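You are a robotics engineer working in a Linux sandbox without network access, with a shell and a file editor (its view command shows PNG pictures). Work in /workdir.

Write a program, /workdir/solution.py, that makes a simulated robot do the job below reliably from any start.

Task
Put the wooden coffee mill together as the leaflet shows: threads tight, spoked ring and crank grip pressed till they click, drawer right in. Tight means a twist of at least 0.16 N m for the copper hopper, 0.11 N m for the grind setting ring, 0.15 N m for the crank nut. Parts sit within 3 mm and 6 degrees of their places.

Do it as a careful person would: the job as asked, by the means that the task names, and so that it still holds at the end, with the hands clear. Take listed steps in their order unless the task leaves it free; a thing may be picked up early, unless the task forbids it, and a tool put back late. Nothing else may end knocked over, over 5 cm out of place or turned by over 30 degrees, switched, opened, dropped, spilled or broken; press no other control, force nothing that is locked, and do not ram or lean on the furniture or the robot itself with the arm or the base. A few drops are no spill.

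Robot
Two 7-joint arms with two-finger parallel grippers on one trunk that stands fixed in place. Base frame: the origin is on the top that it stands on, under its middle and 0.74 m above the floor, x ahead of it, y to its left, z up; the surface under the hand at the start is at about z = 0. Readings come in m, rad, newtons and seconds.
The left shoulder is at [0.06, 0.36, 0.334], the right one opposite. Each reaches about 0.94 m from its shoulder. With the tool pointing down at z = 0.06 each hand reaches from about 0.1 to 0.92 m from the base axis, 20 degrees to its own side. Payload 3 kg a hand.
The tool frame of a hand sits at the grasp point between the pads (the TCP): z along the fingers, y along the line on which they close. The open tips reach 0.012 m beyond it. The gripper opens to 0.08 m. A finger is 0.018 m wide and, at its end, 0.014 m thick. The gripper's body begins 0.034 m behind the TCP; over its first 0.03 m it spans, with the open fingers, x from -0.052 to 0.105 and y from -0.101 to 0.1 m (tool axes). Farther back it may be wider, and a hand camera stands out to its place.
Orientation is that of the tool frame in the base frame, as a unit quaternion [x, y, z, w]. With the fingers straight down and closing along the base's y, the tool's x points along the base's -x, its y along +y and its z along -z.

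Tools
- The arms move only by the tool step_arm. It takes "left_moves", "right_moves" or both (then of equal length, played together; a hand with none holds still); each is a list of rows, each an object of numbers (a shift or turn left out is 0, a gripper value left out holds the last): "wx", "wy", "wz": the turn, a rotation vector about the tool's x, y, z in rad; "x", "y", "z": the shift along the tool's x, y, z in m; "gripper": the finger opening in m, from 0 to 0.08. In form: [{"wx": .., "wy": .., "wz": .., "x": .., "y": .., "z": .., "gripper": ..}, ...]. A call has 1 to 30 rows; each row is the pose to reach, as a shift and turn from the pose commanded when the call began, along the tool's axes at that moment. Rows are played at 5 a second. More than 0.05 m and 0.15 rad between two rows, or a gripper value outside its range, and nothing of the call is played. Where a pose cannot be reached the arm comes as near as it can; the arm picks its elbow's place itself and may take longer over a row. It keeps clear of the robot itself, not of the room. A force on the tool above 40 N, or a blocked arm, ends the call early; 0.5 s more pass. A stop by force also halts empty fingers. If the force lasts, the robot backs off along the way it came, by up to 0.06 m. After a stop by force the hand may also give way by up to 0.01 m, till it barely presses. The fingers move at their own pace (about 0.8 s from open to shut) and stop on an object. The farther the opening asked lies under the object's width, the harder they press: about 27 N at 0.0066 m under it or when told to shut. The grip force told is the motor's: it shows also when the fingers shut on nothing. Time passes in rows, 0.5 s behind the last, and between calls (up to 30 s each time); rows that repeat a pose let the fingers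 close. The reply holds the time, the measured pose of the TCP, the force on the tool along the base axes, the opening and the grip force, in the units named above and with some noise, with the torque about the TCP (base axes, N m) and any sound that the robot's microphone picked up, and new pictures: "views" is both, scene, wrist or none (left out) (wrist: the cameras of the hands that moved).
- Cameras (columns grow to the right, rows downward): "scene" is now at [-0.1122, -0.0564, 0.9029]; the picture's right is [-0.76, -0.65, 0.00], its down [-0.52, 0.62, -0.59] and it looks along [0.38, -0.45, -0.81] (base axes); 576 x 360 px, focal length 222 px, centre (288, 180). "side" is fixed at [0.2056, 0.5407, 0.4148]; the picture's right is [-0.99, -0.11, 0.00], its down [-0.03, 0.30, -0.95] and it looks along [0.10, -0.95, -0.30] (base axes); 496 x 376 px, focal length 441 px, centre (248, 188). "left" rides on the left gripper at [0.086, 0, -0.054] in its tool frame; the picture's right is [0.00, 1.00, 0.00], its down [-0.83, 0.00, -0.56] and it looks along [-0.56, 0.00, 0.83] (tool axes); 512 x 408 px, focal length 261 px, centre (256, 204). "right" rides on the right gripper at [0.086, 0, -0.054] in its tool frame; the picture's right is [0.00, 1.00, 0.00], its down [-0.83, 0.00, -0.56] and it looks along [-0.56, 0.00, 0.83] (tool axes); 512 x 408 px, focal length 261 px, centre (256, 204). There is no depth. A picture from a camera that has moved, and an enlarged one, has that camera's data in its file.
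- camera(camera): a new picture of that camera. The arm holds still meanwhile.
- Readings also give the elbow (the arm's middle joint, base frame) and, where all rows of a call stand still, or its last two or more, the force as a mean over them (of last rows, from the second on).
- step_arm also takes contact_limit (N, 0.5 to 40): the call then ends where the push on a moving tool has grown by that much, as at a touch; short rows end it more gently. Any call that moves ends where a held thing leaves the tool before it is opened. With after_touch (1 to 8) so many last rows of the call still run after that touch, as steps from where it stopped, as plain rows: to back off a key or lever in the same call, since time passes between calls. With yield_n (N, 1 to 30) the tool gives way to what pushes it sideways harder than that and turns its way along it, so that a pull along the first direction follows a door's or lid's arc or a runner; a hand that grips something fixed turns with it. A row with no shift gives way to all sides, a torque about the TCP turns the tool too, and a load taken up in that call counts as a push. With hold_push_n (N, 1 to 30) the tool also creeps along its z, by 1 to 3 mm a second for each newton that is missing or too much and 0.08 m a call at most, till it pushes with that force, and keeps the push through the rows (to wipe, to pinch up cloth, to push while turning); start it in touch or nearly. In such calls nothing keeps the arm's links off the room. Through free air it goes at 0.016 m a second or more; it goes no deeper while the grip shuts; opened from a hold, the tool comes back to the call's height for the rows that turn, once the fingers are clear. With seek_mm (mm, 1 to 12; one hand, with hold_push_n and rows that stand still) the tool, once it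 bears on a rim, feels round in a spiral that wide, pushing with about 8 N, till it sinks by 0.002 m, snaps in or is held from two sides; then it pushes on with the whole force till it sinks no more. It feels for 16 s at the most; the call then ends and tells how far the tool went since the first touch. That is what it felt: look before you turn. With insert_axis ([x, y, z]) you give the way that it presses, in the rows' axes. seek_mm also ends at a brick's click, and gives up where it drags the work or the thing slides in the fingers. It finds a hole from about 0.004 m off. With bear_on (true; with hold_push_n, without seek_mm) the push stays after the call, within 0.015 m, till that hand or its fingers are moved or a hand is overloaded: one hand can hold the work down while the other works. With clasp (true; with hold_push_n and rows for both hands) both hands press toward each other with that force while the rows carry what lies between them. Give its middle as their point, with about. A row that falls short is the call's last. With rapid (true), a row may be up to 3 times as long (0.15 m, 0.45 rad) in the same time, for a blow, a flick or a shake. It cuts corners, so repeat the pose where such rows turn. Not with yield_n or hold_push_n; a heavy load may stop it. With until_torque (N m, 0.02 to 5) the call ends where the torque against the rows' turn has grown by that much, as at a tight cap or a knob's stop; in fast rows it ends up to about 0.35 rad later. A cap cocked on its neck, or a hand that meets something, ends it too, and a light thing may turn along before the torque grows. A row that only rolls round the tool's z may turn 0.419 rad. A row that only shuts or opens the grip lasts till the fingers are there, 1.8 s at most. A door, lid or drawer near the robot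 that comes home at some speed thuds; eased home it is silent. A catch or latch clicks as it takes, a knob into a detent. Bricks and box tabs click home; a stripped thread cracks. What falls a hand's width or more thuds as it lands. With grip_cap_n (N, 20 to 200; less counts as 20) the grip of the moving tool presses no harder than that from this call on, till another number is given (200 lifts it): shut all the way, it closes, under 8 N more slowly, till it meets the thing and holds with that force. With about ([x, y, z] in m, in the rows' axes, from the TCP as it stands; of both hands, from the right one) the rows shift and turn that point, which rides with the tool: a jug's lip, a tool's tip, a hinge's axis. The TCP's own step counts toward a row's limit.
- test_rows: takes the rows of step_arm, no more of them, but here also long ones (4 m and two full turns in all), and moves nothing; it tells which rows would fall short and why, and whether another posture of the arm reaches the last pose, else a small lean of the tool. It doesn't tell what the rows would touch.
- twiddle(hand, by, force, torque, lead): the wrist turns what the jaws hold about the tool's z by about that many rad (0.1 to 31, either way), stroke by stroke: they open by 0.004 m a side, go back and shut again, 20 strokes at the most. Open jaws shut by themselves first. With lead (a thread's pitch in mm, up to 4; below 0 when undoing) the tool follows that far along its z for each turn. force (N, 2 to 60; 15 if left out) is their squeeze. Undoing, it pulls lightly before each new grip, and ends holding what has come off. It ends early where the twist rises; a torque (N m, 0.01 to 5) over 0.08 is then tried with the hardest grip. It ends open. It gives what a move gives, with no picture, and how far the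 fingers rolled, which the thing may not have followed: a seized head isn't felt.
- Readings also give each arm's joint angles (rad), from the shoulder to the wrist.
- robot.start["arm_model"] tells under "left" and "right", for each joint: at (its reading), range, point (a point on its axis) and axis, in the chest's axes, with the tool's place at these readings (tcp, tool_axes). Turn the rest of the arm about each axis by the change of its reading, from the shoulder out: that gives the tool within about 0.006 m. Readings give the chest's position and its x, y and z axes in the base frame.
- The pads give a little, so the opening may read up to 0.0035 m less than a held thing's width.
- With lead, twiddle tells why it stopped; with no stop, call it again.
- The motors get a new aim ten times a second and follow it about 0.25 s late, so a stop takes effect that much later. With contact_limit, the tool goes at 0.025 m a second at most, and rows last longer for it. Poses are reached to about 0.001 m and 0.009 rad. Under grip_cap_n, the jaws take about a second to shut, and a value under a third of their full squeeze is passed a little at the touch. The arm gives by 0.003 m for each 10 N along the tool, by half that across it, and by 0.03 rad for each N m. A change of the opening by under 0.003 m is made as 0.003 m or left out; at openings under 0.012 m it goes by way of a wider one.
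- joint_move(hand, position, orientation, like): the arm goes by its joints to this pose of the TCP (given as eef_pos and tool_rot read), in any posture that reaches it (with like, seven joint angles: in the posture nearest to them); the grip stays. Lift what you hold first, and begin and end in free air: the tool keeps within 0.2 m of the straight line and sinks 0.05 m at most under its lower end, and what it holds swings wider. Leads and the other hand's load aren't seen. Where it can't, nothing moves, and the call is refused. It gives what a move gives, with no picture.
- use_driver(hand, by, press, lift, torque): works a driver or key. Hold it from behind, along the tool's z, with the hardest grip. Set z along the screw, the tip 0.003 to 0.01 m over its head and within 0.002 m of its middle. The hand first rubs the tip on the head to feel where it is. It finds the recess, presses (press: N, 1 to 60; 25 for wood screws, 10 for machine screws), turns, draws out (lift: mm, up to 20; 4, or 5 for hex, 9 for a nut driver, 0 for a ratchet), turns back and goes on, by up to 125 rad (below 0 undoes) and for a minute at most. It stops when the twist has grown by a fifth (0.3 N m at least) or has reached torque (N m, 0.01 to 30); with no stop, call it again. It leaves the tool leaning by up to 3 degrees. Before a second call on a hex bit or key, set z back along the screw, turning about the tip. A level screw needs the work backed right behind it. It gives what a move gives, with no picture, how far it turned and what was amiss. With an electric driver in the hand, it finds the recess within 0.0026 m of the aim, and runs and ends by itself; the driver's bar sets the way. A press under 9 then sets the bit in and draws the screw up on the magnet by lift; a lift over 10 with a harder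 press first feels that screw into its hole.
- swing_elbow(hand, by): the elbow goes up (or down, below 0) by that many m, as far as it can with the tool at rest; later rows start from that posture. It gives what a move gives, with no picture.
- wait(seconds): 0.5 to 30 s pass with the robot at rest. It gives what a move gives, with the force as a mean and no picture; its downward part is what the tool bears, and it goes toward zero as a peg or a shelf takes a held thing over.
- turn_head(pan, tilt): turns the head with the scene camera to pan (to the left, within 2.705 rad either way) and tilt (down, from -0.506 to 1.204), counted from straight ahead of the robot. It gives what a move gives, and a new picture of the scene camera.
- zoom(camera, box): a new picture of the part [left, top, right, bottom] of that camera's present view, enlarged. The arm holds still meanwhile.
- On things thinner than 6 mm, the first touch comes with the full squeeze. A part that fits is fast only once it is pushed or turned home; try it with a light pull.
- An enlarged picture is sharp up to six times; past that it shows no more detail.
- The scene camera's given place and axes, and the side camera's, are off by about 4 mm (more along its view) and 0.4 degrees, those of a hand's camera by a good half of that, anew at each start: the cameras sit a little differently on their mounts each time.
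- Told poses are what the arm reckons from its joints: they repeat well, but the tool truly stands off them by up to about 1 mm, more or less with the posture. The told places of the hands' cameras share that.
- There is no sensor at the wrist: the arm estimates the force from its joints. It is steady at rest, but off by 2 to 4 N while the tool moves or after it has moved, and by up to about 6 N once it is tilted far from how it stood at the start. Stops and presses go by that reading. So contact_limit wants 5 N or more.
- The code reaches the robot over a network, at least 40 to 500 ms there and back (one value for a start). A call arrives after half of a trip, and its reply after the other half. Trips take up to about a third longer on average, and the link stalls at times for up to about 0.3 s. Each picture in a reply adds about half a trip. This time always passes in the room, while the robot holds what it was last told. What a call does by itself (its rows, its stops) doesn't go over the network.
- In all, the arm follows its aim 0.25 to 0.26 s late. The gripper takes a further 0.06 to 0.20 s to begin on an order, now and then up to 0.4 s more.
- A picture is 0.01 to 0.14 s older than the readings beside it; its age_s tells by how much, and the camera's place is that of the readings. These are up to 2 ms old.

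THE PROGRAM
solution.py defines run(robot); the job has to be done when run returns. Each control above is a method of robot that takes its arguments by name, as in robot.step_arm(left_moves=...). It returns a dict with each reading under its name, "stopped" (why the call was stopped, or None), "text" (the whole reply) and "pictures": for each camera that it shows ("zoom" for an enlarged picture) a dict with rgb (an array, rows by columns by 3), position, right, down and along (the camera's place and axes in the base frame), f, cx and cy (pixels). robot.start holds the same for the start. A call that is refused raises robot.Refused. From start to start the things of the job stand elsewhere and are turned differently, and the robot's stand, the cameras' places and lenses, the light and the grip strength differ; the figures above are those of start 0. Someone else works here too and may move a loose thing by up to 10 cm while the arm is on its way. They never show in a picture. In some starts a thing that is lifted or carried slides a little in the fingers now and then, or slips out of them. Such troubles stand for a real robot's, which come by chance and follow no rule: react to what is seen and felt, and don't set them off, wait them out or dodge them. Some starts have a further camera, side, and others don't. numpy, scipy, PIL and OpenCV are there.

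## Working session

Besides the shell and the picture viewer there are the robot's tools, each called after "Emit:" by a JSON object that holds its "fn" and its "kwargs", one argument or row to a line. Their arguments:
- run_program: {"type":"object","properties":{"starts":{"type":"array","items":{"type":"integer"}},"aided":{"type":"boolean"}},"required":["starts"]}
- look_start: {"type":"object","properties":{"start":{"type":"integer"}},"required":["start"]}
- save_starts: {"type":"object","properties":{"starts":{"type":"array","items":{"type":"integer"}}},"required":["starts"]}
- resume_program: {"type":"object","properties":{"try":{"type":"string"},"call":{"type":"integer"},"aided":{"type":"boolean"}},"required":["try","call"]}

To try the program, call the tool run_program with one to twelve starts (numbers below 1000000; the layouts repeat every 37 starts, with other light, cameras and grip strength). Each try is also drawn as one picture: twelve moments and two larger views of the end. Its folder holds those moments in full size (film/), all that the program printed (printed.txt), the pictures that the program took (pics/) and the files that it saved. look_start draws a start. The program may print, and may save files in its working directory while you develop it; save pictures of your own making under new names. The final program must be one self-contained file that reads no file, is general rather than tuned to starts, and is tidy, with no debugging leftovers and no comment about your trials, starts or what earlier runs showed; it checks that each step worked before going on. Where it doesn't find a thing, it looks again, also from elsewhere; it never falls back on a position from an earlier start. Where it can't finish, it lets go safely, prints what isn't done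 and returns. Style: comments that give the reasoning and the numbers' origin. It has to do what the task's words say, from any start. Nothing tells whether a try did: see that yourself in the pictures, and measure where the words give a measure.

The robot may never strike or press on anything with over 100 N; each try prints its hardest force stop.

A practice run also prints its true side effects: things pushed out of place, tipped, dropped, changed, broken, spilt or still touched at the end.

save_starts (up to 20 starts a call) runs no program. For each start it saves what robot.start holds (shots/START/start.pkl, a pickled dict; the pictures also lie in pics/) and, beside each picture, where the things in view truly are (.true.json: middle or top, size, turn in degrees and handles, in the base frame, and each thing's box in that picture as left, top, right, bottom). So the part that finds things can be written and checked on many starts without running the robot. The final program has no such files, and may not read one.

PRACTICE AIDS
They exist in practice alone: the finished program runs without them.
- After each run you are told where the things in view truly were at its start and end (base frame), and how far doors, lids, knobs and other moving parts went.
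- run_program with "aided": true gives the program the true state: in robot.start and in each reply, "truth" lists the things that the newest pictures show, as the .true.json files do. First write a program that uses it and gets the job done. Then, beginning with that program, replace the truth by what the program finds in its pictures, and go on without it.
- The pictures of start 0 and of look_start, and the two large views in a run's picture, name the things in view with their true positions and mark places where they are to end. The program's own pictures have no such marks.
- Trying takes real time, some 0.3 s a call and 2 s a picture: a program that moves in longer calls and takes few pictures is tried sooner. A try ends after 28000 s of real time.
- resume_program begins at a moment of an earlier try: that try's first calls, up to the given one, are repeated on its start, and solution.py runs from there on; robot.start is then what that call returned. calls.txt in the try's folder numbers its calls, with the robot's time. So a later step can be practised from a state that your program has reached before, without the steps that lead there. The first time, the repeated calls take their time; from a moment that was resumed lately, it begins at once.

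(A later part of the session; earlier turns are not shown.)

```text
truly, at the start (base frame, m): wooden coffee mill middle [0.408, -0.133, 0.04], turned -89.0 degrees; grounds drawer middle [0.359, -0.439, 0.022], turned 71.0 degrees; ring burr middle [0.186, -0.191, 0.01], turned -43.0 degrees; burr shaft middle [0.437, -0.256, 0.066], turned -99.0 degrees; bronze bush middle [0.336, -0.262, 0.012], turned -137.0 degrees; crank spacer middle [0.352, -0.284, 0.004], turned 89.0 degrees; mill crank middle [0.177, -0.123, 0.012], turned -14.0 degrees; copper hopper middle [0.246, -0.03, 0.028], turned 104.0 degrees; spoked bearing ring middle [0.37, 0.124, 0.01], turned -90.0 degrees; grind setting ring middle [0.403, -0.02, 0.01], turned 113.0 degrees; crank nut middle [0.213, 0.114, 0.009], turned -134.0 degrees; crank grip middle [0.288, 0.066, 0.014], turned -67.0 degrees; leaflet middle [0.605, -0.146, 0.133], turned -92.0 degrees; shaft holder middle [0.431, -0.291, 0.014], turned -99.0 degrees; mesh filter middle [0.44, 0.25, 0.032], turned -90.0 degrees; leaflet middle [0.624, 0.435, 0.133], turned -90.0 degrees
truly, at the end (base frame, m): wooden coffee mill middle [0.408, -0.133, 0.04], turned -94.0 degrees; grounds drawer middle [0.387, -0.131, 0.032], turned -93.0 degrees; ring burr middle [0.408, -0.133, 0.08], turned -96.0 degrees; burr shaft middle [0.408, -0.133, 0.121], turned -104.0 degrees; bronze bush middle [0.408, -0.133, 0.136], turned 111.0 degrees; crank spacer middle [0.408, -0.133, 0.156], turned 93.0 degrees; mill crank middle [0.405, -0.169, 0.172], turned -94.0 degrees; copper hopper middle [0.408, -0.133, 0.097], turned 78.0 degrees; spoked bearing ring middle [0.408, -0.133, 0.13], turned 100.0 degrees; grind setting ring middle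 [0.408, -0.133, 0.142], turned 4.0 degrees; crank nut middle [0.408, -0.133, 0.18], turned -34.0 degrees; crank grip middle [0.402, -0.205, 0.189], turned 52.0 degrees
yaw -94.8 tilt 0.8 share 0.89 
The coffee mill is put together.
[484] END real 2361 cpu 283 MB 221
....................................................................................................................................................................................................................................................................................................................................................................................................................................................................................................................................................................................................................................................................................................................................................................................................................................................................................................................................................................................................................................................................................................................................................................................................................................................................................................................................................................................................................................................................................................................................................................................................................................................................................................................................................................................................................................................................................................................................................................................................................................................................................................................................................................................................................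............................................................................................................................................................................................................................................................................

start 41: the program ran to its end; ended at 1427 s after 576 calls; force stops 0; side effects: none; picture: runs/045_start41/film.png
truly, at the start (base frame, m): wooden coffee mill middle [0.415, -0.118, 0.04], turned -92.0 degrees; grounds drawer middle [0.246, -0.389, 0.022], turned 118.0 degrees; ring burr middle [0.185, -0.151, 0.01], turned -165.0 degrees; burr shaft middle [0.425, -0.281, 0.066], turned -129.0 degrees; bronze bush middle [0.309, -0.174, 0.012], turned -46.0 degrees; crank spacer middle [0.161, 0.107, 0.004], turned 131.0 degrees; mill crank middle [0.253, 0.062, 0.012], turned 179.0 degrees; copper hopper middle [0.43, 0.006, 0.028], turned -170.0 degrees; spoked bearing ring middle [0.435, 0.11, 0.01], turned -58.0 degrees; grind setting ring middle [0.269, -0.016, 0.01], turned 168.0 degrees; crank nut middle [0.119, -0.158, 0.009], turned 124.0 degrees; crank grip middle [0.286, 0.12, 0.014], turned 117.0 degrees; shaft holder middle [0.403, -0.308, 0.014], turned -129.0 degrees; leaflet middle [0.616, -0.135, 0.133], turned -92.0 degrees; mesh filter middle [0.44, 0.25, 0.032], turned -90.0 degrees; teal dripper middle [0.31, 0.239, 0.033], turned -90.0 degrees
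truly, at the end (base frame, m): wooden coffee mill middle [0.4, -0.161, 0.04], turned -99.0 degrees; grounds drawer middle [0.379, -0.158, 0.032], turned -99.0 degrees; ring burr middle [0.401, -0.162, 0.08], turned 36.0 degrees; burr shaft middle [0.4, -0.162, 0.121], turned 162.0 degrees; bronze bush middle [0.4, -0.162, 0.136], turned -121.0 degrees; crank spacer middle [0.4, -0.161, 0.156], turned 30.0 degrees; mill crank middle [0.395, -0.197, 0.172], turned -98.0 degrees; copper hopper middle [0.4, -0.161, 0.097], turned 119.0 degrees; spoked bearing ring middle [0.4, -0.161, 0.13], turned 71.0 degrees; grind setting ring middle [0.4, -0.161, 0.142], turned 54.0 degrees; crank nut middle [0.4, -0.162, 0.181], turned -109.0 degrees; crank grip middle [0.389, -0.233, 0.189], turned 49.0 degrees
yaw -98.3 tilt 0.6 share 0.90 
The coffee mill is put together.
[567] END real 2319 cpu 323 MB 549
................................................................................................................................................................................................................................................................................................................................................................................................................................................................................................................................................................................................................................................................................................................................................................................................................................................................................................................................................................................................................................................................................................................................................................................................................................................................................................................................................................................................................................................................................................................................................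................................................................................................................................................................................................................................................................................................................................................................................................................................................................................................................................................................................................................................................................................................................................................................................................................................................................................................................................................

start 43: the program ran to its end; ended at 1478 s after 570 calls; force stops 0; side effects: none; picture: runs/045_start43/film.png
truly, at the start (base frame, m): wooden coffee mill middle [0.41, -0.17, 0.04], turned -90.0 degrees; grounds drawer middle [0.264, -0.414, 0.022], turned 150.0 degrees; ring burr middle [0.284, -0.167, 0.01], turned -28.0 degrees; burr shaft middle [0.425, -0.319, 0.066], turned -100.0 degrees; bronze bush middle [0.513, -0.425, 0.012], turned 180.0 degrees; mill crank middle [0.192, -0.038, 0.012], turned -31.0 degrees; copper hopper middle [0.111, -0.157, 0.028], turned 36.0 degrees; spoked bearing ring middle [0.482, 0.089, 0.01], turned 178.0 degrees; grind setting ring middle [0.431, -0.06, 0.01], turned -28.0 degrees; crank nut middle [0.41, 0.048, 0.009], turned -1.0 degrees; crank grip middle [0.244, 0.038, 0.014], turned -104.0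 degrees; leaflet middle [0.622, -0.179, 0.133], turned -90.0 degrees; shaft holder middle [0.418, -0.353, 0.014], turned -100.0 degrees; mesh filter middle [0.44, 0.2, 0.032], turned -90.0 degrees
truly, at the end (base frame, m): wooden coffee mill middle [0.409, -0.17, 0.04], turned -97.0 degrees; grounds drawer middle [0.388, -0.167, 0.032], turned -97.0 degrees; ring burr middle [0.409, -0.17, 0.08], turned 10.0 degrees; burr shaft middle [0.409, -0.17, 0.121], turned -17.0 degrees; bronze bush middle [0.409, -0.17, 0.138], turned 63.0 degrees; crank spacer middle [0.409, -0.17, 0.158], turned 74.0 degrees; mill crank middle [0.405, -0.206, 0.173], turned -97.0 degrees; copper hopper middle [0.409, -0.17, 0.097], turned -74.0 degrees; spoked bearing ring middle [0.409, -0.17, 0.131], turned 141.0 degrees; grind setting ring middle [0.409, -0.17, 0.143], turned -144.0 degrees; crank nut middle [0.409, -0.171, 0.181], turned -72.0 degrees; crank grip middle [0.4, -0.242, 0.19], turned 40.0 degrees
yaw -97.3 tilt 1.1 share 0.91 
The coffee mill is put together.
[564] END real 2304 cpu 318 MB 228
....................................................................................................................................................................................................................................................................................................................................................................................................................................................................................................................................................................................................................................................................................................................................................................................................................................................................................................................................................................................................................................................................................................................................................................................................................................................................................................................................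............................................................................................................................................................................................................................................................................................................................................................................................................................................................................................................................................................................................................................................................................................................................................................................................................................................................................................................................................................................................................................................................................................................................................................

start 47: the program ran to its end; ended at 1591 s after 586 calls; force stops 0; side effects: none; picture: runs/045_start47/film.png
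truly, at the start (base frame, m): wooden coffee mill middle [0.41, -0.17, 0.04], turned -90.0 degrees; grounds drawer middle [0.244, -0.393, 0.022], turned 127.0 degrees; ring burr middle [0.274, -0.271, 0.01], turned 23.0 degrees; burr shaft middle [0.444, -0.319, 0.066], turned -90.0 degrees; bronze bush middle [0.321, -0.213, 0.012], turned -176.0 degrees; crank spacer middle [0.361, 0.018, 0.004], turned 99.0 degrees; mill crank middle [0.264, 0.022, 0.012], turned -160.0 degrees; copper hopper middle [0.433, -0.034, 0.028], turned -100.0 degrees; spoked bearing ring middle [0.391, 0.086, 0.01], turned 57.0 degrees; grind setting ring middle [0.276, -0.105, 0.01], turned -38.0 degrees; crank nut middle [0.188, -0.182, 0.009], turned 127.0 degrees; crank grip middle [0.252, 0.102, 0.014], turned 129.0 degrees; mesh filter middle [0.44, 0.2, 0.032], turned -90.0 degrees; leaflet middle [0.599, -0.178, 0.133], turned -87.0 degrees; shaft holder middle [0.444, -0.354, 0.014], turned -90.0 degrees; teal dripper middle [0.31, 0.189, 0.033], turned -90.0 degrees
truly, at the end (base frame, m): wooden coffee mill middle [0.411, -0.17, 0.04], turned -94.0 degrees; grounds drawer middle [0.39, -0.168, 0.032], turned -94.0 degrees; ring burr middle [0.411, -0.17, 0.08], turned -71.0 degrees; burr shaft middle [0.411, -0.17, 0.121], turned -14.0 degrees; bronze bush middle [0.411, -0.17, 0.136], turned 86.0 degrees; crank spacer middle [0.411, -0.17, 0.156], turned -176.0 degrees; mill crank middle [0.408, -0.206, 0.173], turned -95.0 degrees; copper hopper middle [0.411, -0.17, 0.097], turned -146.0 degrees; spoked bearing ring middle [0.411, -0.17, 0.13], turned -72.0 degrees; grind setting ring middle [0.411, -0.17, 0.142], turned -147.0 degrees; crank nut middle [0.411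, -0.17, 0.18], turned 75.0 degrees; crank grip middle [0.404, -0.242, 0.19], turned -69.0 degrees
yaw -95.4 tilt 0.8 share 0.94 
The coffee mill is put together.
[576] END real 2445 cpu 324 MB 253
..........................................................................................................................................................................................................................................................................................................................................................................................................................................................................................................................................................................................................................................................................................................................................................................................................................................................................................................................................................................................................................................................................................................................................................................................................................................................................................................................................................................................................................................................................................................................................................................................................................................................................................................................................................................................................................................................................................................................................................................................................................................................................................................................................................................................................................................................................................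......................................................................................................................................................................................................

start 48: the program ran to its end; ended at 1485 s after 562 calls; force stops 0; side effects: none; picture: runs/045_start48/film.png
truly, at the start (base frame, m): wooden coffee mill middle [0.429, -0.322, 0.04], turned -91.0 degrees; grounds drawer middle [0.195, -0.543, 0.022], turned -151.0 degrees; ring burr middle [0.244, -0.287, 0.01], turned 20.0 degrees; burr shaft middle [0.36, -0.481, 0.066], turned -73.0 degrees; bronze bush middle [0.475, -0.54, 0.009], turned -109.0 degrees; crank spacer middle [0.269, -0.393, 0.004], turned 178.0 degrees; mill crank middle [0.188, -0.169, 0.012], turned 116.0 degrees; copper hopper middle [0.434, -0.186, 0.028], turned -148.0 degrees; spoked bearing ring middle [0.441, -0.074, 0.01], turned 140.0 degrees; grind setting ring middle [0.318, -0.286, 0.01], turned -87.0 degrees; crank nut middle [0.324, -0.107, 0.009], turned 81.0 degrees; crank grip middle [0.29, -0.052, 0.014], turned -63.0 degrees; shaft holder middle [0.37, -0.514, 0.014], turned -73.0 degrees; mesh filter middle [0.44, 0.05, 0.032], turned -90.0 degrees; teal dripper middle [0.31, 0.039, 0.033], turned -90.0 degrees; leaflet middle [0.621, -0.336, 0.133], turned -89.0 degrees
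truly, at the end (base frame, m): wooden coffee mill middle [0.429, -0.322, 0.04], turned -96.0 degrees; grounds drawer middle [0.408, -0.32, 0.032], turned -96.0 degrees; ring burr middle [0.429, -0.322, 0.08], turned -36.0 degrees; burr shaft middle [0.429, -0.322, 0.121], turned -15.0 degrees; bronze bush middle [0.429, -0.322, 0.136], turned -37.0 degrees; crank spacer middle [0.429, -0.322, 0.156], turned 116.0 degrees; mill crank middle [0.425, -0.358, 0.172], turned -96.0 degrees; copper hopper middle [0.429, -0.322, 0.097], turned 163.0 degrees; spoked bearing ring middle [0.429, -0.322, 0.13], turned -176.0 degrees; grind setting ring middle [0.429, -0.322, 0.142], turned 153.0 degrees; crank nut middle [0.429, -0.323, 0.181], turned -34.0 degrees; crank grip middle [0.422, -0.394, 0.189], turned 48.0 degrees
yaw -95.6 tilt 0.7 share 0.84 
The coffee mill is put together.
[555] END real 2364 cpu 309 MB 215
..............................................................................................................................................................................................................................................................................................................................................................................................................................................................................................................................................................................................................................................................................................................................................................................................................................................................................................................................................................................................................................................................................................................................................................................................................................................................................................................................................................................................................................................................................................................................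..................................................................................................................................................................................................................................................................................................................................................................................................................................................................................................................................................................................................................................................................................................................................................................................................................................................................................................................................................................

start 49: the program ran to its end; ended at 3127 s after 838 calls; force stops 1, the hardest at 40 N; side effects: none; picture: runs/045_start49/film.png
truly, at the start (base frame, m): wooden coffee mill middle [0.428, -0.217, 0.04], turned -93.0 degrees; grounds drawer middle [0.243, -0.405, 0.022], turned 60.0 degrees; ring burr middle [0.277, -0.066, 0.01], turned -98.0 degrees; burr shaft middle [0.446, -0.35, 0.066], turned -99.0 degrees; bronze bush middle [0.312, -0.518, 0.012], turned 164.0 degrees; crank spacer middle [0.265, -0.236, 0.004], turned 102.0 degrees; mill crank middle [0.198, -0.279, 0.012], turned 140.0 degrees; copper hopper middle [0.45, -0.08, 0.028], turned -108.0 degrees; spoked bearing ring middle [0.46, 0.031, 0.01], turned -108.0 degrees; grind setting ring middle [0.248, -0.15, 0.01], turned -88.0 degrees; crank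 nut middle [0.349, -0.008, 0.009], turned -1.0 degrees; crank grip middle [0.145, 0.013, 0.014], turned 42.0 degrees; leaflet middle [0.623, -0.213, 0.133], turned -91.0 degrees; mesh filter middle [0.44, 0.15, 0.032], turned -90.0 degrees; shaft holder middle [0.441, -0.384, 0.014], turned -99.0 degrees; teal dripper middle [0.31, 0.139, 0.033], turned -90.0 degrees
truly, at the end (base frame, m): wooden coffee mill middle [0.36, -0.204, 0.04], turned -99.0 degrees; grounds drawer middle [0.339, -0.202, 0.032], turned -99.0 degrees; ring burr middle [0.359, -0.205, 0.08], turned 22.0 degrees; burr shaft middle [0.36, -0.205, 0.122], turned -108.0 degrees; bronze bush middle [0.359, -0.205, 0.138], turned -152.0 degrees; crank spacer middle [0.359, -0.205, 0.158], turned 65.0 degrees; mill crank middle [0.354, -0.241, 0.173], turned -99.0 degrees; copper hopper middle [0.36, -0.204, 0.097], turned -119.0 degrees; spoked bearing ring middle [0.359, -0.205, 0.131], turned 113.0 degrees; grind setting ring middle [0.359, -0.205, 0.144], turned -132.0 degrees; crank nut middle [0.36, -0.205, 0.182], turned -110.0 degrees; crank grip middle [0.348, -0.276, 0.19], turned 69.0 degrees
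yaw -99.3 tilt 0.6 share 0.93 
The coffee mill is put together.
[827] END real 3886 cpu 447 MB 496
.............................................................................................................................................................................................................................................................................................................................................................................................................................................................................................................................................................................................................................................................................................................................................................................................................................................................................................................................................................................................................................................................................................................................................................................................................................................................................................................................................................................................................................................................................................................................................................................................................................................................................................................................................................................................................................................................................................................................................................................................................................................................................................................................................................................................................................................................................................................................................................................................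...................................................................................................

start 63: the program ran to its end; ended at 1676 s after 676 calls; force stops 0; side effects: none; picture: runs/045_start63/film.png
truly, at the start (base frame, m): wooden coffee mill middle [0.356, -0.112, 0.04], turned -20.0 degrees; grounds drawer middle [0.161, -0.177, 0.022], turned -7.0 degrees; ring burr middle [0.265, -0.333, 0.01], turned -166.0 degrees; burr shaft middle [0.355, -0.285, 0.066], turned -93.0 degrees; bronze bush middle [0.281, -0.255, 0.012], turned -94.0 degrees; crank spacer middle [0.424, -0.001, 0.004], turned 1.0 degrees; mill crank middle [0.079, 0.083, 0.012], turned 155.0 degrees; copper hopper middle [0.306, 0.111, 0.028], turned 107.0 degrees; spoked bearing ring middle [0.445, 0.154, 0.01], turned -168.0 degrees; grind setting ring middle [0.342, 0.027, 0.01], turned -50.0 degrees; crank nut middle [0.212, -0.057, 0.009], turned -10.0 degrees; crank grip middle [0.158, 0.15, 0.014], turned -67.0 degrees; leaflet middle [0.564, -0.154, 0.133], turned -94.0 degrees; shaft holder middle [0.353, -0.32, 0.014], turned -93.0 degrees; mesh filter middle [0.39, 0.25, 0.032], turned -90.0 degrees
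truly, at the end (base frame, m): wooden coffee mill middle [0.355, -0.111, 0.04], turned -54.0 degrees; grounds drawer middle [0.338, -0.123, 0.032], turned -54.0 degrees; ring burr middle [0.355, -0.111, 0.08], turned -60.0 degrees; burr shaft middle [0.355, -0.112, 0.121], turned 27.0 degrees; bronze bush middle [0.355, -0.112, 0.136], turned -129.0 degrees; crank spacer middle [0.355, -0.111, 0.156], turned 44.0 degrees; mill crank middle [0.377, -0.141, 0.172], turned -54.0 degrees; copper hopper middle [0.355, -0.111, 0.097], turned -179.0 degrees; spoked bearing ring middle [0.355, -0.111, 0.13], turned 37.0 degrees; grind setting ring middle [0.355, -0.111, 0.142], turned -123.0 degrees; crank nut middle [0.355, -0.112, 0.18], turned -65.0 degrees; crank grip middle [0.398, -0.17, 0.189], turned 134.0 degrees
, but its click was not heard.
The coffee mill is put together.
[666] END real 2612 cpu 368 MB 221
...............................................................................................................................................................................................................................................................................................................................................................................................................................................................................................................................................................................................................................................................................................................................................................................................................................................................................................................................................................................................................................................................................................................................................................................................................................................................................................................................................................................................................................................................................................................................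.................................................................................................................................................................................................................................................................................................................................................................................................................................................................................................................................................................................................................................................................................................................................................................................................................................................................................................................................................................
```

```bash
cd /workdir; for r in runs/045_start*; do echo $r; grep -E '^Trouble|^Giving|not heard' $r/printed.txt | cut -c1-200; done; cat dev/s.sh
```

```text
runs/045_start39
runs/045_start41
Trouble: the bronze bush is not where it was. Trying again.
Trouble: the hand met something on its way to the bronze bush. Trying again.
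runs/045_start42
runs/045_start43
Trouble: the burr shaft slipped out of the fingers. Trying again.
A catch sits in its place and bears the full push, but its click was not heard.
runs/045_start47
Trouble: the crank's pin is not where it was. Trying again.
runs/045_start48
Trouble: the crank spacer slipped out of the fingers. Trying again.
runs/045_start49
Trouble: the mill is not where it was. Trying again.
Trouble: the mill is not where it was. Trying again.
Trouble: the grind setting ring is not screwed right down. Trying again.
Trouble: the grind setting ring is not screwed right down. Trying again.
Trouble: the grind setting ring is not screwed right down. Trying again.
Trouble: the grind setting ring is not screwed right down. Trying again.
Trouble: the grind setting ring is not screwed right down. Trying again.
A catch sits in its place and bears the full push, but its click was not heard.
runs/045_start53
runs/045_start56
Trouble: the fingers did not close on the grind setting ring. Trying again.
Trouble: the crank grip slipped out of the fingers. Trying again.
runs/045_start61
runs/045_start63
A catch sits in its place and bears the full push, but its click was not heard.
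runs/045_start73
#!/bin/sh
# short summary of a try: s.sh RUN_startN
f=/workdir/runs/$1/printed.txt
grep -v '^\.\.\.\.' $f | grep -E "${2:-Trouble|Giving|Traceback|Error|=====|GAP|scan fit|heard|together|END|force on|blocked}" | sed -E 's/ +/ /g; s/\{[^}]*\}//; s/ T \[[^]]*\]//' | cut -c1-${3:-170}
```

```bash
cd /workdir && cat dev/src/70_job.py
```

```text
# --------------------------------------------------------------------------------------
# The job, in the leaflet's order. Places are given on the mill.
# --------------------------------------------------------------------------------------
SEATS = {model: pose(np.array(place) * MM) for model, place in {
    DRAWER: (0, -20, 10), BURR: (0, 0, 70), SHAFT: (0, 0, 58), HOPPER: (0, 0, 70), SPOKED: (0, 0, 120),
    BUSH: (0, 0, 124.8), SETTING: (0, 0, 132), SPACER: (0, 0, 152), CRANK: (0, 0, 161),
    NUT: (0, 0, 171), GRIP: (72, 0, 171)}.items()}
# How far over its seat a part first meets something that guides it, and how far over it the
# part then comes to rest, on the start of its thread or on its catch (mm).
ENTRY = {BURR: 10, SHAFT: 12, HOPPER: 10, SPOKED: 5, BUSH: 47, SETTING: 8, SPACER: 20, CRANK: 22, NUT: 12, GRIP: 13}
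RESTS = {HOPPER: 4.5, SPOKED: 1.6, SETTING: 4.5, NUT: 5.5, GRIP: 2}
PITCH = {HOPPER: 1.5 * MM, SETTING: 1.5 * MM, NUT: 0.8 * MM}
SEATED = 2 * MM      # the task allows 3; a picture tells a gap to about 1
STROKE, LAST_TURN = 2.0, 0.25        # rad
# Offsets (mm) for the tries after each look: along the camera's view, which is less sure, and across it.
PECKS = [[(0, 0), (0, 0)], [(0, 0), (0.9, 0), (-0.9, 0)], [(0, 0), (0, 0.8), (0, -0.8), (1.7, 0), (-1.7, 0)],
         [(0, 0), (0.9, 0.8), (-0.9, -0.8), (0.9, -0.8), (-0.9, 0.8)], [(0, 0), (2.5, 0), (-2.5, 0)],
         [(0, 0), (0, 1.6), (0, -1.6)]]
ATTEMPTS = 7
DROOP = swung(np.eye(4), np.array([0.009, 0, 0]), (0, 7 * DEG, 0))    # the crank, till its nut is tight


class Job(Finder):
    def on_mill(self, x, y, z):
        return carry(self.cell.mill.frame, np.array([x, y, z]) * MM)

    def foot(self, arm):
        """Where the load's origin is on the mill."""
        return (inverse(self.cell.mill.frame) @ arm.tool @ arm.in_hand)[:3, 3]

    def note_fitted(self, thing, on_mill):
        self.cell.fitted[thing] = on_mill
        self.cell.set_mill(self.cell.mill.frame)

    def see_gap(self, thing, arm, axis, reach):
        """Looks how far a part on the mill still is from its seat, along an axis of the mill."""
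        cell, model = self.cell, thing.model
        seated = pose(np.where(axis, SEATS[model][:3, 3], cell.fitted[thing][:3, 3]), cell.fitted[thing][:3, :3])
        frame, direction = cell.mill.frame @ seated, cell.mill.frame[:3, :3] @ axis
        picture = cell.look(arm, carry(frame, model.middle), model.size + 0.02)
        cell.screen(picture, [thing], arm)
        halfway = shifted(frame, 0.4 * reach * direction)
        start, _ = best_shift(picture, model, halfway, [direction], 0.6 * reach, 0.4 * MM)
        seen, share = fit(picture, model, start, cell.mill.frame, np.r_[np.where(axis, MM, 0.3 * MM), 0, 0, 0], MM)
        if share < GOOD_FIT:
            raise Trouble(f"the {thing} is not seen in its place")
        gap = (seen - frame)[:3, 3] @ direction
        self.note_fitted(thing, shifted(seated, gap * np.array(axis) * (gap > SEATED)))
        return gap

    # ---- drawer ----
    def drawer_ways(self, grasp, mill=None):
        """Down in front of the opening, in till the fingers are near the mill, and up again."""
        mill = self.cell.mill.frame if mill is None else mill
        return [[mill @ pose(np.array(place) * MM) @ grasp
                 for place in ((0, -116, 90), (0, -116, 11.5), (0, -62, 11.5), (0, -62, 90))]]

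    def mill_way(self, end):
        """The best way to slide the mill to a pose by its collar, or None."""
        mill, options = self.cell.mill, []
        for arm, hold in itertools.product(self.cell.arms, HOLDS[MILL]):
            ways = [way_down(mill.frame @ hold.tool, LIFT) + way_down(end @ hold.tool, LIFT)[::-1]]
            way = self.best_way(arm, ways, hold.opening, mill, inverse(hold.tool), True)
            if way:
                way.hold, way.in_hand = hold, inverse(hold.tool)
                options.append(way)
        return cheapest(options)

    def slide_mill(self, way):
        self.take(self.cell.mill, way)
        way.arm.line(way.tools[2], 0.005)
        self.let_go(way.arm)
        way.arm.rise(LIFT)
        self.see_mill(way.arm)

    def turn_mill(self):
        """Slides the mill round where it opens towards something that stays."""
        cell, mill, drawer = self.cell, self.cell.mill, self.cell.things[DRAWER]
        for _ in range(10):
            start = mill.frame

            def lane(frame):
                mill.frame = frame
                found = cheapest(self.best_way(arm, self.drawer_ways(hold.tool), hold.opening, drawer,
                                               inverse(hold.tool), True)
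                                 for arm in cell.arms for hold in HOLDS[DRAWER] if hold.cost < 0.5)
                mill.frame = start
                return found

            if lane(start):
                return
            for yaw, shift in itertools.product(np.array([25, -25, 45, -45, 65, -65, 90, -90]) * DEG,
                                                np.array([(0, 0, 0), (-20, 0, 0), (0, 20, 0), (0, -20, 0)]) * MM):
                end = shifted(start @ upright(0, 0, 0, yaw), shift)
                use = lane(end)
                way = use and self.mill_way(end)
                if way:
                    break
            else:
                break
            if way.in_way:
                self.move(way.in_way[0], [way.room, use.room])
            else:
                self.slide_mill(way)
        raise Trouble("there is no room in front of the mill for the drawer")

    def see_front(self, arms):
        return self.inspect(arms, yaw_of(self.cell.mill.frame) + np.array([90, 65, 115, 40, 140]) * DEG)

    def start_drawer(self, drawer):
        """Slides the drawer in as far as the fingers can go with it."""
        self.turn_mill()
        grasp = self.prepare(drawer, HOLDS[DRAWER], self.drawer_ways, self.cell.arms)
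        arm, back = grasp.arm, (0, DRAWER.high[1], 0)
        self.see_front([arm])       # now, since the drawer in the hand hides the mill
        self.take(drawer, grasp)
        self.bring(arm, self.drawer_ways)
        self.see_load(arm)
        arm.line(self.drawer_ways(inverse(arm.in_hand))[0][1], 0.015)
        arm.line(arm.putting(back, self.on_mill(0, -57, 11.5)))
        if self.feel(arm, arm.putting(back, self.on_mill(0, -5.5, 11.5))) > 5 * MM:
            arm.line(arm.putting(back, self.on_mill(0, -60, 11.5)), 0.01)
            raise Trouble("the drawer caught on its way in")
        self.let_go(arm)
        self.note_fitted(drawer, pose((0, -0.062, 0.010)))
        arm.rise(LIFT)

    def push_drawer(self, drawer):
        """Pushes the knob with shut fingers. The mill slides at 7 N, so this cannot force anything."""
        cell = self.cell

        def ways():
            # The pads' side is 9 mm from the TCP. At 38 mm the tips are level with the knob's middle.
            out = cell.fitted[drawer][1, 3] + DRAWER.low[1] - 0.02
            home = SEATS[DRAWER][1, 3] + DRAWER.low[1] - 0.009
            return [[cell.mill.frame @ pose(place, hand_rot(side * np.pi / 2, -side * pitch * DEG))
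                     for place in ((0, out, 0.11), (0, out, 0.038), (0, home + 2 * MM, 0.038))]
                    for side in (1, -1) for pitch in (0, 10, 20)]

        way = cheapest(self.best_way(arm, ways(), 0, drawer) for arm in cell.arms)
        if way:
            self.inspect([way.arm])
            way = cheapest(self.best_way(arm, ways(), 0, drawer) for arm in cell.arms)
        if way is None:
            raise Trouble("no hand reaches the drawer's knob")
        arm = way.arm
        self.go(way)
        self.feel(arm, way.tools[1])
        self.feel(arm, way.tools[2], 0.012)
        arm.line(way.tools[1], 0.02)
        arm.back_off()
        self.note_fitted(drawer, SEATS[DRAWER])
        if self.see_gap(drawer, self.see_front(cell.arms), (0, -1, 0), 0.045) > SEATED:
            raise Trouble("the drawer is not right in")

    # ---- parts that go on from above ----
    def make_room(self):
        """Takes parts out of tight places beside the mill while that is still low.

        It grows, and it may turn as the hopper gets tight; 74 mm is half of its body's diagonal."""
        cell = self.cell

        def free(thing):
            grown = [round_block(cell.mill.frame, 0.074, (0, 0.07)), round_block(cell.mill.frame, 0.03, (0, 0.19))]
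            with cell.avoiding(grown):
                return any(self.best_grasp(arm, thing, thing.frame, hold, True)
                           for hold in all_holds(thing.model) for arm in cell.arms)

        for thing in [thing for thing in cell.loose() if norm(thing.middle - cell.mill.middle) < 0.2]:
            if not free(thing) and not self.move(thing, []):
                self.make_way_for(thing)
                if not free(thing):
                    self.move(thing, [])

    def make_way_for(self, thing):
        """Draws the mill 30 mm away from a part that no hand gets at."""
        mill = self.cell.mill
        away = 0.03 * unit((mill.middle - thing.middle) * (1, 1, 0))
        for _ in range(4):
            way = cheapest(self.mill_way(shifted(mill.frame, turn(2, yaw * DEG) @ away)) for yaw in (0, 30, -30))
            if way and not way.in_way:
                return self.slide_mill(way)
            if not way or not self.move(way.in_way[0], [way.room]):
                return

    def seats(self, model):
        """The poses on the mill that a part may take."""
        if model is CRANK:
            # Any side of the square will do for now that leaves the left free for the stopping hand.
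            seats = [upright(0, 0, 0, self.square + k * np.pi / 2) @ SEATS[CRANK] for k in range(4)]
            return [seat for seat in seats if (self.cell.mill.frame @ seat)[1, 0] < 0.3]
        seat = SEATS[model]
        if model is GRIP:
            seat = upright(0, 0, 0, yaw_of(self.cell.fitted[self.cell.things[CRANK]])) @ seat
        return [seat @ upright(0, 0, 0, spin) for spin in YAWS]

    def rise_for(self, model):
        """From how far above its seat a part comes down: from over all that is on the mill.

        The shaft has 20 mm more, by which it can slide down between the pads."""
        top = max(other.frame[2, 3] + other.model.height for other in self.cell.fitted)
        return top + (0.032 if model is SHAFT else 0.012) - SEATS[model][2, 3]

    def work_on(self, model, rise):
        """The ways down to a part's seat; the hopper needs room for a stroke there, too."""
        twist = STROKE if model is HOPPER else 0

        def work(grasp):
            places = [self.cell.mill.frame @ seat for seat in self.seats(model)]
            return [way_down(place @ grasp, rise) + [place @ upright(0, 0, 0, -twist) @ grasp] for place in places]
        return work

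    @staticmethod
    def holds_on(model):
        """twiddle needs the tool along the thread, and only the pads' grooves keep burr and grip upright."""
        return [hold for hold in HOLDS[model] if hold.lean < (1 if model in (BURR, SETTING, NUT, GRIP) else 56) * DEG]

    def arms_for(self, model):
        """Only the left hand has room to lie level at the crank, so the right one turns the nut."""
        return [self.cell.right] if model is NUT else self.cell.arms

    def see_guide(self, arm, seat):
        """Corrects a seat by a look at the shaft's tip or the crank's pin, which takes the load."""
        cell, model = self.cell, arm.load.model
        if SEATS[model][2, 3] < SEATS[BUSH][2, 3]:
            return seat
        guide, tip = (CRANK, (CRANK_LENGTH, 0, 0.015)) if model is GRIP else (SHAFT, (0, 0, 0.113))
        guide = cell.things[guide]
        picture = cell.look(arm, carry(guide.frame, tip), 0.035)
        cell.screen(picture, [guide], arm)
        start, _ = best_shift(picture, guide.model, guide.frame, np.eye(3)[:2], 3 * MM, 0.3 * MM)
        frame, share = fit(picture, guide.model, guide.frame, np.eye(4), [MM, MM, 0, 0, 0, 0], 0.6 * MM, start)
        if share < GOOD_FIT:
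            if model is GRIP:       # the crank turns at the lightest touch
                raise Trouble("the crank's pin is not where it was")
            return seat
        seat = shifted(seat, (frame - guide.frame)[:3, 3])
        if model is CRANK:      # a try that fails may turn the shaft
            square = pose(frame[:3, 3], seat[:3, :3])
            square, _ = best_turn(picture, SQUARE, square, frame[:3, 3], np.arange(-24, 25, 3) * DEG, MM, 0.2 * MM)
            seat = pose(seat[:3, 3], square[:3, :3])
        return seat

    def lower_on(self, thing):
        """Fetches a part and lowers it till it rests; the hand still holds it then."""
        cell, model = self.cell, thing.model
        rise = self.rise_for(model)
        work = self.work_on(model, rise)
        grasp = self.prepare(thing, self.holds_on(model), work, self.arms_for(model))
        self.take(thing, grasp)
        arm = grasp.arm
        way = self.bring(arm, work)
        planned = inverse(cell.mill.frame) @ way.tools[1] @ arm.in_hand
        rest, taken = SEATS[model][2, 3] + RESTS.get(model, 0) * MM, arm.in_hand
        for offsets in PECKS:
            self.see_load(arm)
            # Heights are known better from the grasp than from the picture, unless the part has slid.
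            if abs((arm.tool @ (arm.in_hand - taken))[2, 3]) > 1.5 * MM:
                taken = arm.in_hand
            self.see_mill(arm)
            seat = self.see_guide(arm, cell.mill.frame @ planned)
            on_mill = pose(planned[:3, 3], cell.mill.frame[:3, :3].T @ seat[:3, :3])
            above = shifted(seat @ inverse(arm.in_hand), rise * UP)
            if tilt_of(inverse(above) @ way.tools[0]) > 4 * DEG and not self.best_way(
                    arm, [way_down(seat @ inverse(arm.in_hand), rise)], arm.hold.opening, thing, arm.in_hand):
                raise Trouble(f"the {thing} has swung round in the fingers")
            arm.line(shifted(above, -5 * MM * UP))
            sideways, stuck = unit(arm.tool[:3, 1] * (1, 1, 0)), None
            # If it lands on a rim, it is lifted a little and tried a millimetre or two aside.
            for forward, aside in np.array(offsets) * MM:
                offset = forward * np.cross(sideways, UP) + aside * sideways
                if stuck and SEATS[BUSH][2, 3] < rest and stuck < rest + (ENTRY[model] - 2) * MM:
                    # It is on the shaft by now, where 5 N from the side lever the spoked ring out.
                    offset = unit(offset) * 0.6 * MM
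                aim = np.r_[seat[:2, 3], rest - 4.5 * MM] + offset
                if stuck:
                    arm.line(arm.putting((0, 0, 0), np.r_[aim[:2], stuck + 2.5 * MM]))
                if self.feel(arm, arm.putting((0, 0, 0), aim), 0.1 if stuck else (ENTRY[model] + 8.5) * MM) < 0.8 * MM:
                    raise Trouble(f"the {thing} met nothing where its seat should be")
                stuck = (arm.tool @ arm.in_hand)[2, 3]
                if (arm.tool @ taken)[2, 3] < rest + (2 if model in (SPOKED, SETTING) else 3) * MM:
< truncated lines 284-301 >
...n) @ hold.tool for spin in YAWS]
            return [way_down(tool, 0.06) + [swung(tool, thing.middle, -twist * UP)] for tool in tools]

        for hold in self.holds_on(model):
            way = cheapest(self.best_way(arm, ways(hold), hold.opening, thing) for arm in self.arms_for(model))
            if way:
                arm, on_mill = way.arm, inverse(cell.mill.frame) @ way.tools[1]
                self.go(way)
                self.see_mill(arm)
                self.close_on(thing, arm, hold, cell.mill.frame @ on_mill)
                return arm
        raise Trouble(f"no hand reaches the {thing} on the mill")

    # ---- threads and catches ----
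    def screw_by_strokes(self, arm):
        """Screws the hopper down with the leaning hand, which twiddle cannot do.

        The torque reading drifts as the arm moves, so a stop counts only if the next try
        ends at once, too."""
        axis, first = self.on_mill(0, 0, 100), arm.command

        def at(angle, before):
            sunk = min(PITCH[HOPPER] * (before + angle) / (2 * np.pi), RESTS[HOPPER] * MM)
            return shifted(swung(first, axis, -angle * UP), -sunk * UP)

        for done in np.arange(0, 5 * 2 * np.pi, STROKE):
            # The controller lets the elbow creep from stroke to stroke.
            way, good = arm.follow(arm.joints, [at(a, done) for a in np.linspace(0, STROKE, 41)])
            if not good[0] or arm.link_gap(way, self.cell.blocks(), arm.other.joints, arm.width).min() < 5 * MM:
                raise Trouble("the arm has no room for another stroke")
            angle, last_stop = 0.0, -np.inf
            while angle < STROKE - 0.05:
                step = 0.02 if angle - last_stop < 0.15 else 0.1
                angles = np.arange(angle + step, STROKE + step / 2, step)[:20]
                stopped = arm.play([at(a, done) for a in angles], until_torque=0.3)["stopped"]
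                angle = -rotvec_of(arm.tool[:3, :3] @ first[:3, :3].T)[2] if stopped else angles[-1]
                if stopped and angle - last_stop < 0.1:
                    return
                last_stop = angle if stopped else last_stop
            arm.fingers(arm.hold.opening)
            arm.play([at(a, done + STROKE - a) for a in np.linspace(STROKE, 0, 21)[1:]])
            arm.fingers(0)
        raise Trouble("the hopper does not get tight")

    def twiddle(self, arm, torque):
        """Runs a thread down. A call ends after a minute, and a stop counts only if the next try ends at once."""
        model, rolled = arm.load.model, 0.0
        while rolled < (RESTS[model] * MM / PITCH[model] + 3) * 2 * np.pi:
            reply = self.cell.call("twiddle", hand=arm.side, by=31, force=15, torque=torque, lead=PITCH[model] / MM)
            arm.expect(arm.tool, True)
            rolled += max(reply["fingers rolled"], 2)
            if reply["stopped"] and reply["fingers rolled"] < 1.5:
                break
        # The torque reading is off by as much as the thread needs. A last turn with the hardest grip
        # does not go by it: the pads slip on the nut at 0.3 N m, the spoked ring in the hopper at 0.2.
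        arm.fingers(arm.hold.opening)
        arm.line(arm.command @ upright(0, 0, 0, -LAST_TURN))
        arm.fingers(0, grip_cap_n=200)
        arm.play(between(arm.command, arm.command @ upright(0, 0, 0, LAST_TURN), 1, 0.03))

    def screw_on(self, thing):
        cell, model = self.cell, thing.model
        arm = self.take_on_mill(thing, STROKE * (model is HOPPER)) if thing in cell.fitted else self.lower_on(thing)
        if model is HOPPER:
            self.screw_by_strokes(arm)
        elif model is SETTING:
            self.twiddle(arm, 0.2)
        else:
            self.stop_crank(arm)
            self.twiddle(arm, 0.25)
            arm.other.back_off()
            arm.other.park()
        self.leave(arm)
        if model is NUT:
            self.see_crank()
        arm = self.inspect([arm])
        if self.see_gap(thing, arm, (0, 0, 1), 0.008) > SEATED:
            raise Trouble(f"the {thing} is not screwed right down")

    def press(self, arm):
        """Pushes straight down till a catch clicks, or with all that the robot allows."""
        open_catches = self.cell.open_catches
        for _ in range(30):      # a stretched arm gives by nearly 1 mm for each newton, a stiff one by 0.3
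            push = arm.reading("wrist_force")[2]
            step = 0.5 * MM if push < 26 else 0.25 * MM
            if (push > 34 or arm.play([shifted(arm.command, -step * k * UP) for k in range(1, 5)])["stopped"]
                    or self.cell.open_catches < open_catches):
                return
        raise Trouble("the fingers found nothing to press on")

    def press_ring(self):
        """Presses the spoked ring home with the finger tips, on its hub or on what sits on that."""
        cell = self.cell
        top, opening = next((cell.things[model], opening) for model, opening in
                            ((SETTING, 0.031), (BUSH, 0.012), (SPOKED, 0.015)) if cell.things[model] in cell.fitted)

        def ways():
            tips = carry(top.frame, (0, 0, top.model.height + FINGER_TIP + 5 * MM))
            return [way_down(pose(tips, hand_rot(yaw)), 0.06) for yaw in YAWS]

        way = cheapest(self.best_way(arm, ways(), opening, top) for arm in cell.arms)
        if way is None:
            raise Trouble("no hand gets above the spoked ring")
        arm = way.arm
        self.go(way)
        arm.fingers(OPEN)
        self.see_mill(arm)
        arm.fingers(opening)
        tool = pose(ways()[0][1][:3, 3], way.tools[1][:3, :3])
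        arm.line(shifted(tool, 0.045 * UP))
        try:
            if self.feel(arm, shifted(tool, -7 * MM * UP), 0.012) > 8 * MM:
                raise Trouble("the fingers met something above the spoked ring")
            self.press(arm)
        finally:
            arm.rise(0.06, 0.02)

    def close_catches(self):
        """Presses home what was put on or heard to spring open, and has not clicked since.

        The sound does not tell which catch it was, and a call reports one sound only. So a
        catch that stays silent under three full pushes, and is seen in its place, is closed."""
        cell, ring, grip = self.cell, self.cell.things[SPOKED], self.cell.things[GRIP]
        for _ in range(3):
            if cell.open_catches and grip in cell.fitted:
                self.press_grip(grip)
            if cell.open_catches and ring in cell.fitted:
                self.press_ring()
        if cell.open_catches:
            arm = self.inspect(cell.arms)
            for thing in (ring, grip):
                if thing in cell.fitted and self.see_gap(thing, arm, (0, 0, 1), 0.008) > SEATED:
                    raise Trouble(f"the {thing} does not click home")
            print("A catch sits in its place and bears the full push, but its click was not heard.")
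            cell.open_catches = 0

    # ---- crank ----
    def see_square(self):
        """Looks how the shaft's square stands; the shaft turns freely and has been brushed."""
        cell = self.cell
        arm = self.inspect(cell.arms)
        frame = cell.things[SHAFT].frame @ upright(0, 0, 0, -yaw_of(cell.fitted[cell.things[SHAFT]]))
        picture = cell.look(arm, carry(frame, SQUARE.middle), 0.03)
        cell.screen(picture, [], arm)
        frame, _ = best_turn(picture, SQUARE, frame, frame[:3, 3], np.arange(-45, 45, 3) * DEG, 1.5 * MM, 0.2 * MM)
        self.square = yaw_of(inverse(cell.mill.frame) @ frame)

    def see_crank(self):
        """Looks which way the crank points under its tight nut; gives the angle from the leaflet's direction."""
        cell, crank, grip = self.cell, self.cell.things[CRANK], self.cell.things[GRIP]
        self.note_fitted(crank, upright(0, 0, 0, yaw_of(cell.fitted[crank])) @ SEATS[CRANK])
        arm = self.inspect(cell.arms)
        turning = [thing for thing in (crank, grip) if thing in cell.fitted]
        picture = cell.look(arm, self.on_mill(0, 0, 170), 0.18)
        cell.screen(picture, turning, arm)
        model = joined("crank", [(thing.model, inverse(crank.frame) @ thing.frame) for thing in turning])
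        axis = self.on_mill(0, 0, 166)
        frame, _ = best_turn(picture, model, crank.frame, axis, np.arange(0, 360, 2.5) * DEG, 0, 2 * MM)
        frame, share = fit(picture, model, frame, pose(axis), [0.5 * MM] * 3 + [1 * DEG, 1 * DEG, 3 * DEG])
        if share < GOOD_FIT:
            raise Trouble("the crank is not seen on the shaft")
        change = upright(0, 0, 0, yaw_of(frame) - yaw_of(crank.frame))
        for thing in turning:
            self.note_fitted(thing, change @ cell.fitted[thing])
        return yaw_of(cell.fitted[crank])

    def stop_crank(self, arm):
        """Holds the other hand's shut fingers into the crank's circle, level, under the turning hand.

        Without that, shaft and crank go round with the nut."""
        cell, helper = self.cell, arm.other
        crank = cell.things[CRANK].frame[:3, 0]
        ways = []
        for heading, pitch in itertools.product(YAWS, np.array([-90, -100, -80, 90, 100]) * DEG):
            rot = hand_rot(heading, pitch)
            inward = unit(rot[:, 2] * (1, 1, 0))
            if -inward @ crank < np.cos(30 * DEG):
                tool = pose(self.on_mill(0, 0, 163) - CRANK_LENGTH * inward, rot)
                ways.append([shifted(tool, -0.06 * inward), tool])
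        sweep = norm(HAND_BALLS[:, :2]) + HAND_BALLS[:, 3]
        with cell.avoiding([round_block(pose(arm.tool[:3, 3]), sweep.max(), (0.027, 0.15))]):
            way = self.best_way(helper, ways, 0, other_joints=arm.joints)
            if way is None:
                raise Trouble("the other hand does not reach the crank")
            helper.fingers(0)
            helper.travel(way.posture)
        helper.way_in = way.tools
        self.feel(helper, way.tools[1])

    def aim_crank(self, grip):
        """Turns the crank by its tight nut till it points as in the leaflet."""
        cell = self.cell
        for _ in range(8):      # the pads settle on the knurl, which turns it by a degree or two
            angle = self.see_crank()
            if abs(angle) < 1.2 * DEG:
                return
            arm = self.take_on_mill(cell.things[NUT], angle)
            arm.line(arm.command @ upright(0, 0, 0, angle))
            for thing in (cell.things[CRANK], grip):
                cell.fitted[thing] = upright(0, 0, 0, -angle) @ cell.fitted[thing]
            self.leave(arm)
        raise Trouble("the crank does not point as in the leaflet")

    def press_grip(self, grip):
        """Squeezes grip and crank between the fingers of a level hand.

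        A push from above on the crank's end would lever the spoked ring out of its catch."""
        cell, crank = self.cell, self.cell.things[CRANK]
        top = GRIP.height + (CRANK.solids[0].half[2] * 2 + RESTS[GRIP] * MM / 2)
        opening = top + 0.018

        def way_in(rot):
            tool = pose(carry(crank.frame, (CRANK_LENGTH, 0, top / 2)), rot) @ pose((0, 0, -0.003))
            return [tool @ pose((0, 0, -0.06)), tool]

        rots = [turn(2, yaw_of(crank.frame) + swing * DEG) @ turn(1, -np.pi / 2) @ turn(2, side * np.pi / 2)
                for swing in range(-80, 81, 20) for side in (1, -1)]
        way = cheapest(self.best_way(arm, [way_in(rot) for rot in rots], opening, grip) for arm in cell.arms)
        if way is None:
            raise Trouble("no hand lies level at the crank grip")
        arm = way.arm
        self.go(way)
        self.see_mill(arm)
        tool = way_in(way.tools[1][:3, :3])[1]
        if self.feel(arm, tool) > 2 * MM:
            raise Trouble("the hand met something on its way to the crank's end")
        arm.fingers(0, grip_cap_n=24)
        squeezed = arm.width
        arm.fingers(opening, grip_cap_n=200)
        arm.line(way.tools[0], 0.015)
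        if squeezed < CRANK.height + 5 * MM:
            del cell.fitted[grip]
            grip.lose(grip.middle)
            raise Trouble("the crank grip is not on its pin")

    # ---- the whole job ----
    def put_on(self, thing):
        if thing in self.cell.fitted:
            return
        if thing.model is CRANK:
            self.see_square()
        arm = self.lower_on(thing)
        if thing.model is SPOKED:
            self.press(arm)
        self.leave(arm)

    def put_on_grip(self, grip):
        self.put_on(grip)
        self.press_grip(grip)

    def steps(self, model):
        """What has to be done with a part. Each step can be taken up again after trouble."""
        if model is DRAWER:
            return [self.start_drawer, self.push_drawer, lambda _: self.make_room()]
        if model is GRIP:
            return [self.put_on_grip]
        return [self.screw_on if model in PITCH else self.put_on]

    def free_hands(self):
        """Lets go of everything where it is safe, and draws the hands back."""
        for arm in sorted(self.cell.arms, key=lambda arm: arm.load is not None):
            if arm.load in self.cell.fitted:
                self.leave(arm)
            elif arm.load:
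                self.put_back(arm)
            arm.back_off()

    def persist(self, step, *arguments):
        """Does a step. After trouble it frees the hands, looks round and tries again."""
        for attempt in range(ATTEMPTS):
            try:
                if attempt:
                    self.free_hands()
                if attempt and step != self.survey:
                    (self.search_table if attempt % 2 else self.survey_again)()
                    if self.cell.things[NUT] in self.cell.fitted:
                        with contextlib.suppress(Trouble):
                            self.see_crank()
                return step(*arguments)
            except (Trouble, self.cell.robot.Refused) as trouble:
                if attempt == ATTEMPTS - 1:
                    raise Trouble(trouble) from trouble
                print(f"Trouble: {trouble}. Trying again.")

    def run(self):
        cell, to_do = self.cell, list(SEATS)
        try:
            self.persist(self.survey)
            while to_do:
                for step in self.steps(to_do[0]):
                    self.persist(step, cell.things[to_do[0]])
                    self.persist(self.close_catches)
                to_do.pop(0)
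            self.persist(self.aim_crank, cell.things[GRIP])
            self.persist(self.close_catches)
            print("The coffee mill is put together.")
        except Trouble as trouble:
            left = ", ".join(model.name for model in to_do) or "the crank's direction and the last checks"
            print(f"Giving up: {trouble}. Not done: {left}.")
        for last in (self.free_hands, cell.left.park, cell.right.park):
            with contextlib.suppress(Trouble, cell.robot.Refused):
                last()


def run(robot):
    Job(Cell(robot)).run()
```

```bash
cd /workdir && sed -n 280,305p dev/src/70_job.py; grep -n "open_catches" dev/src/*.py | grep -v 70_job; sed -n '/def call/,/return reply/p' dev/src/50_cell.py
```

```text
                if self.feel(arm, arm.putting((0, 0, 0), aim), 0.1 if stuck else (ENTRY[model] + 8.5) * MM) < 0.8 * MM:
                    raise Trouble(f"the {thing} met nothing where its seat should be")
                stuck = (arm.tool @ arm.in_hand)[2, 3]
                if (arm.tool @ taken)[2, 3] < rest + (2 if model in (SPOKED, SETTING) else 3) * MM:
                    self.note_fitted(thing, on_mill @ DROOP if model is CRANK else on_mill)
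                    cell.open_catches += model in (SPOKED, GRIP)
                    return arm
            arm.line(above, 0.01)
        thing.failures.append((arm, arm.hold))
        raise Trouble(f"the {thing} does not go down to its place")

    def leave(self, arm):
        self.let_go(arm)
        self.cell.set_mill(self.cell.mill.frame)
        arm.rise(0.07, 0.02)

    def take_on_mill(self, thing, twist):
        """Takes hold of a part that is on the mill already, with room to screw it on by an angle."""
        cell, model = self.cell, thing.model

        def ways(hold):
            tools = [thing.frame @ upright(0, 0, 0, spin) @ hold.tool for spin in YAWS]
            return [way_down(tool, 0.06) + [swung(tool, thing.middle, -twist * UP)] for tool in tools]

        for hold in self.holds_on(model):
            way = cheapest(self.best_way(arm, ways(hold), hold.opening, thing) for arm in self.arms_for(model))
dev/src/50_cell.py:37:        self.open_catches = 0     # how many were put on or heard to spring open, and have not clicked since
dev/src/50_cell.py:45:            self.open_catches = max(self.open_catches + (1 if sound == "pop" else -1), 0)
    def call(self, name, **arguments):
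        reply = getattr(self.robot, name)(**arguments)
        if "left_eef_pos" in reply:
            self.reply, self.settled = reply, name == "wait"
        heard = " ".join(re.findall(r"heard: (.*)", reply["text"]))
        for sound in re.findall("pop|snap|click", heard):
            self.open_catches = max(self.open_catches + (1 if sound == "pop" else -1), 0)
        return reply
```

```bash
cd /workdir && sh dev/s.sh 045_start43 '=====|Trouble|GAP|heard|landed|snap|pop|click' 190 | sed -n 1,80p
```

```text
[0] ===== survey t 0 real 1
[47] ===== start_drawer drawer t 82 real 286
[88] ===== push_drawer drawer t 166 real 478
[106] GAP drawer 0.2
[106] ===== <lambda> drawer t 202 real 521
[106] ===== put_on ring burr t 202 real 523
[122] landed ring burr [-0.07 0.23 70.07]
[124] ===== put_on burr shaft t 232 real 566
Trouble: the burr shaft slipped out of the fingers. Trying again.
[153] landed burr shaft [-0.13 -0.06 57.73]
[155] ===== screw_on copper hopper t 280 real 629
[171] landed copper hopper [-0.12 0.49 75.11]
[222] GAP copper hopper 0.0
[222] ===== put_on spoked ring t 449 real 869
[238] landed spoked ring [ 0.18 0.33 121.35]
[242] step_arm r  [ 409.3 -170.9 146.9] F [-0.6, -2.1, 20.8] w 21.8 | heard: snap
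[244] ===== put_on bronze bush t 491 real 922
[261] landed bronze bush [ 0.58 0.05 125.18]
[263] ===== screw_on grind setting ring t 531 real 971
[284] landed grind setting ring [ -0.28 -0.57 137.03]
[298] GAP grind setting ring 0.2
[298] ===== put_on crank spacer t 690 real 1131
[316] landed crank spacer [ 0.61 -0. 151.88]
[318] ===== put_on crank t 731 real 1173
[344] landed crank [ -0.01 0.08 157.77]
[346] ===== screw_on crank nut t 787 real 1245
[368] landed crank nut [ -0.24 0.22 176.76]
[392] GAP crank nut 0.4
[392] ===== put_on_grip crank grip t 1071 real 1673
[436] step_arm r  [400. -99.1 199.6] F [0.2, 0.2, 1.6] w 27.1 | heard: pop / stopped in row 6 (right hand): touch
[436] landed crank grip [-70.06 -19.73 173.68]
[446] step_arm l  [397.8 -95.2 184.7] F [-1.0, -0.7, 1.3] w 46.7 | heard: snap
[448] ===== close_catches t 1200 real 1799
[536] GAP spoked ring 0.5
[537] GAP crank grip -0.7
A catch sits in its place and bears the full push, but its click was not heard.
[537] ===== aim_crank crank grip t 1398 real 2134
```

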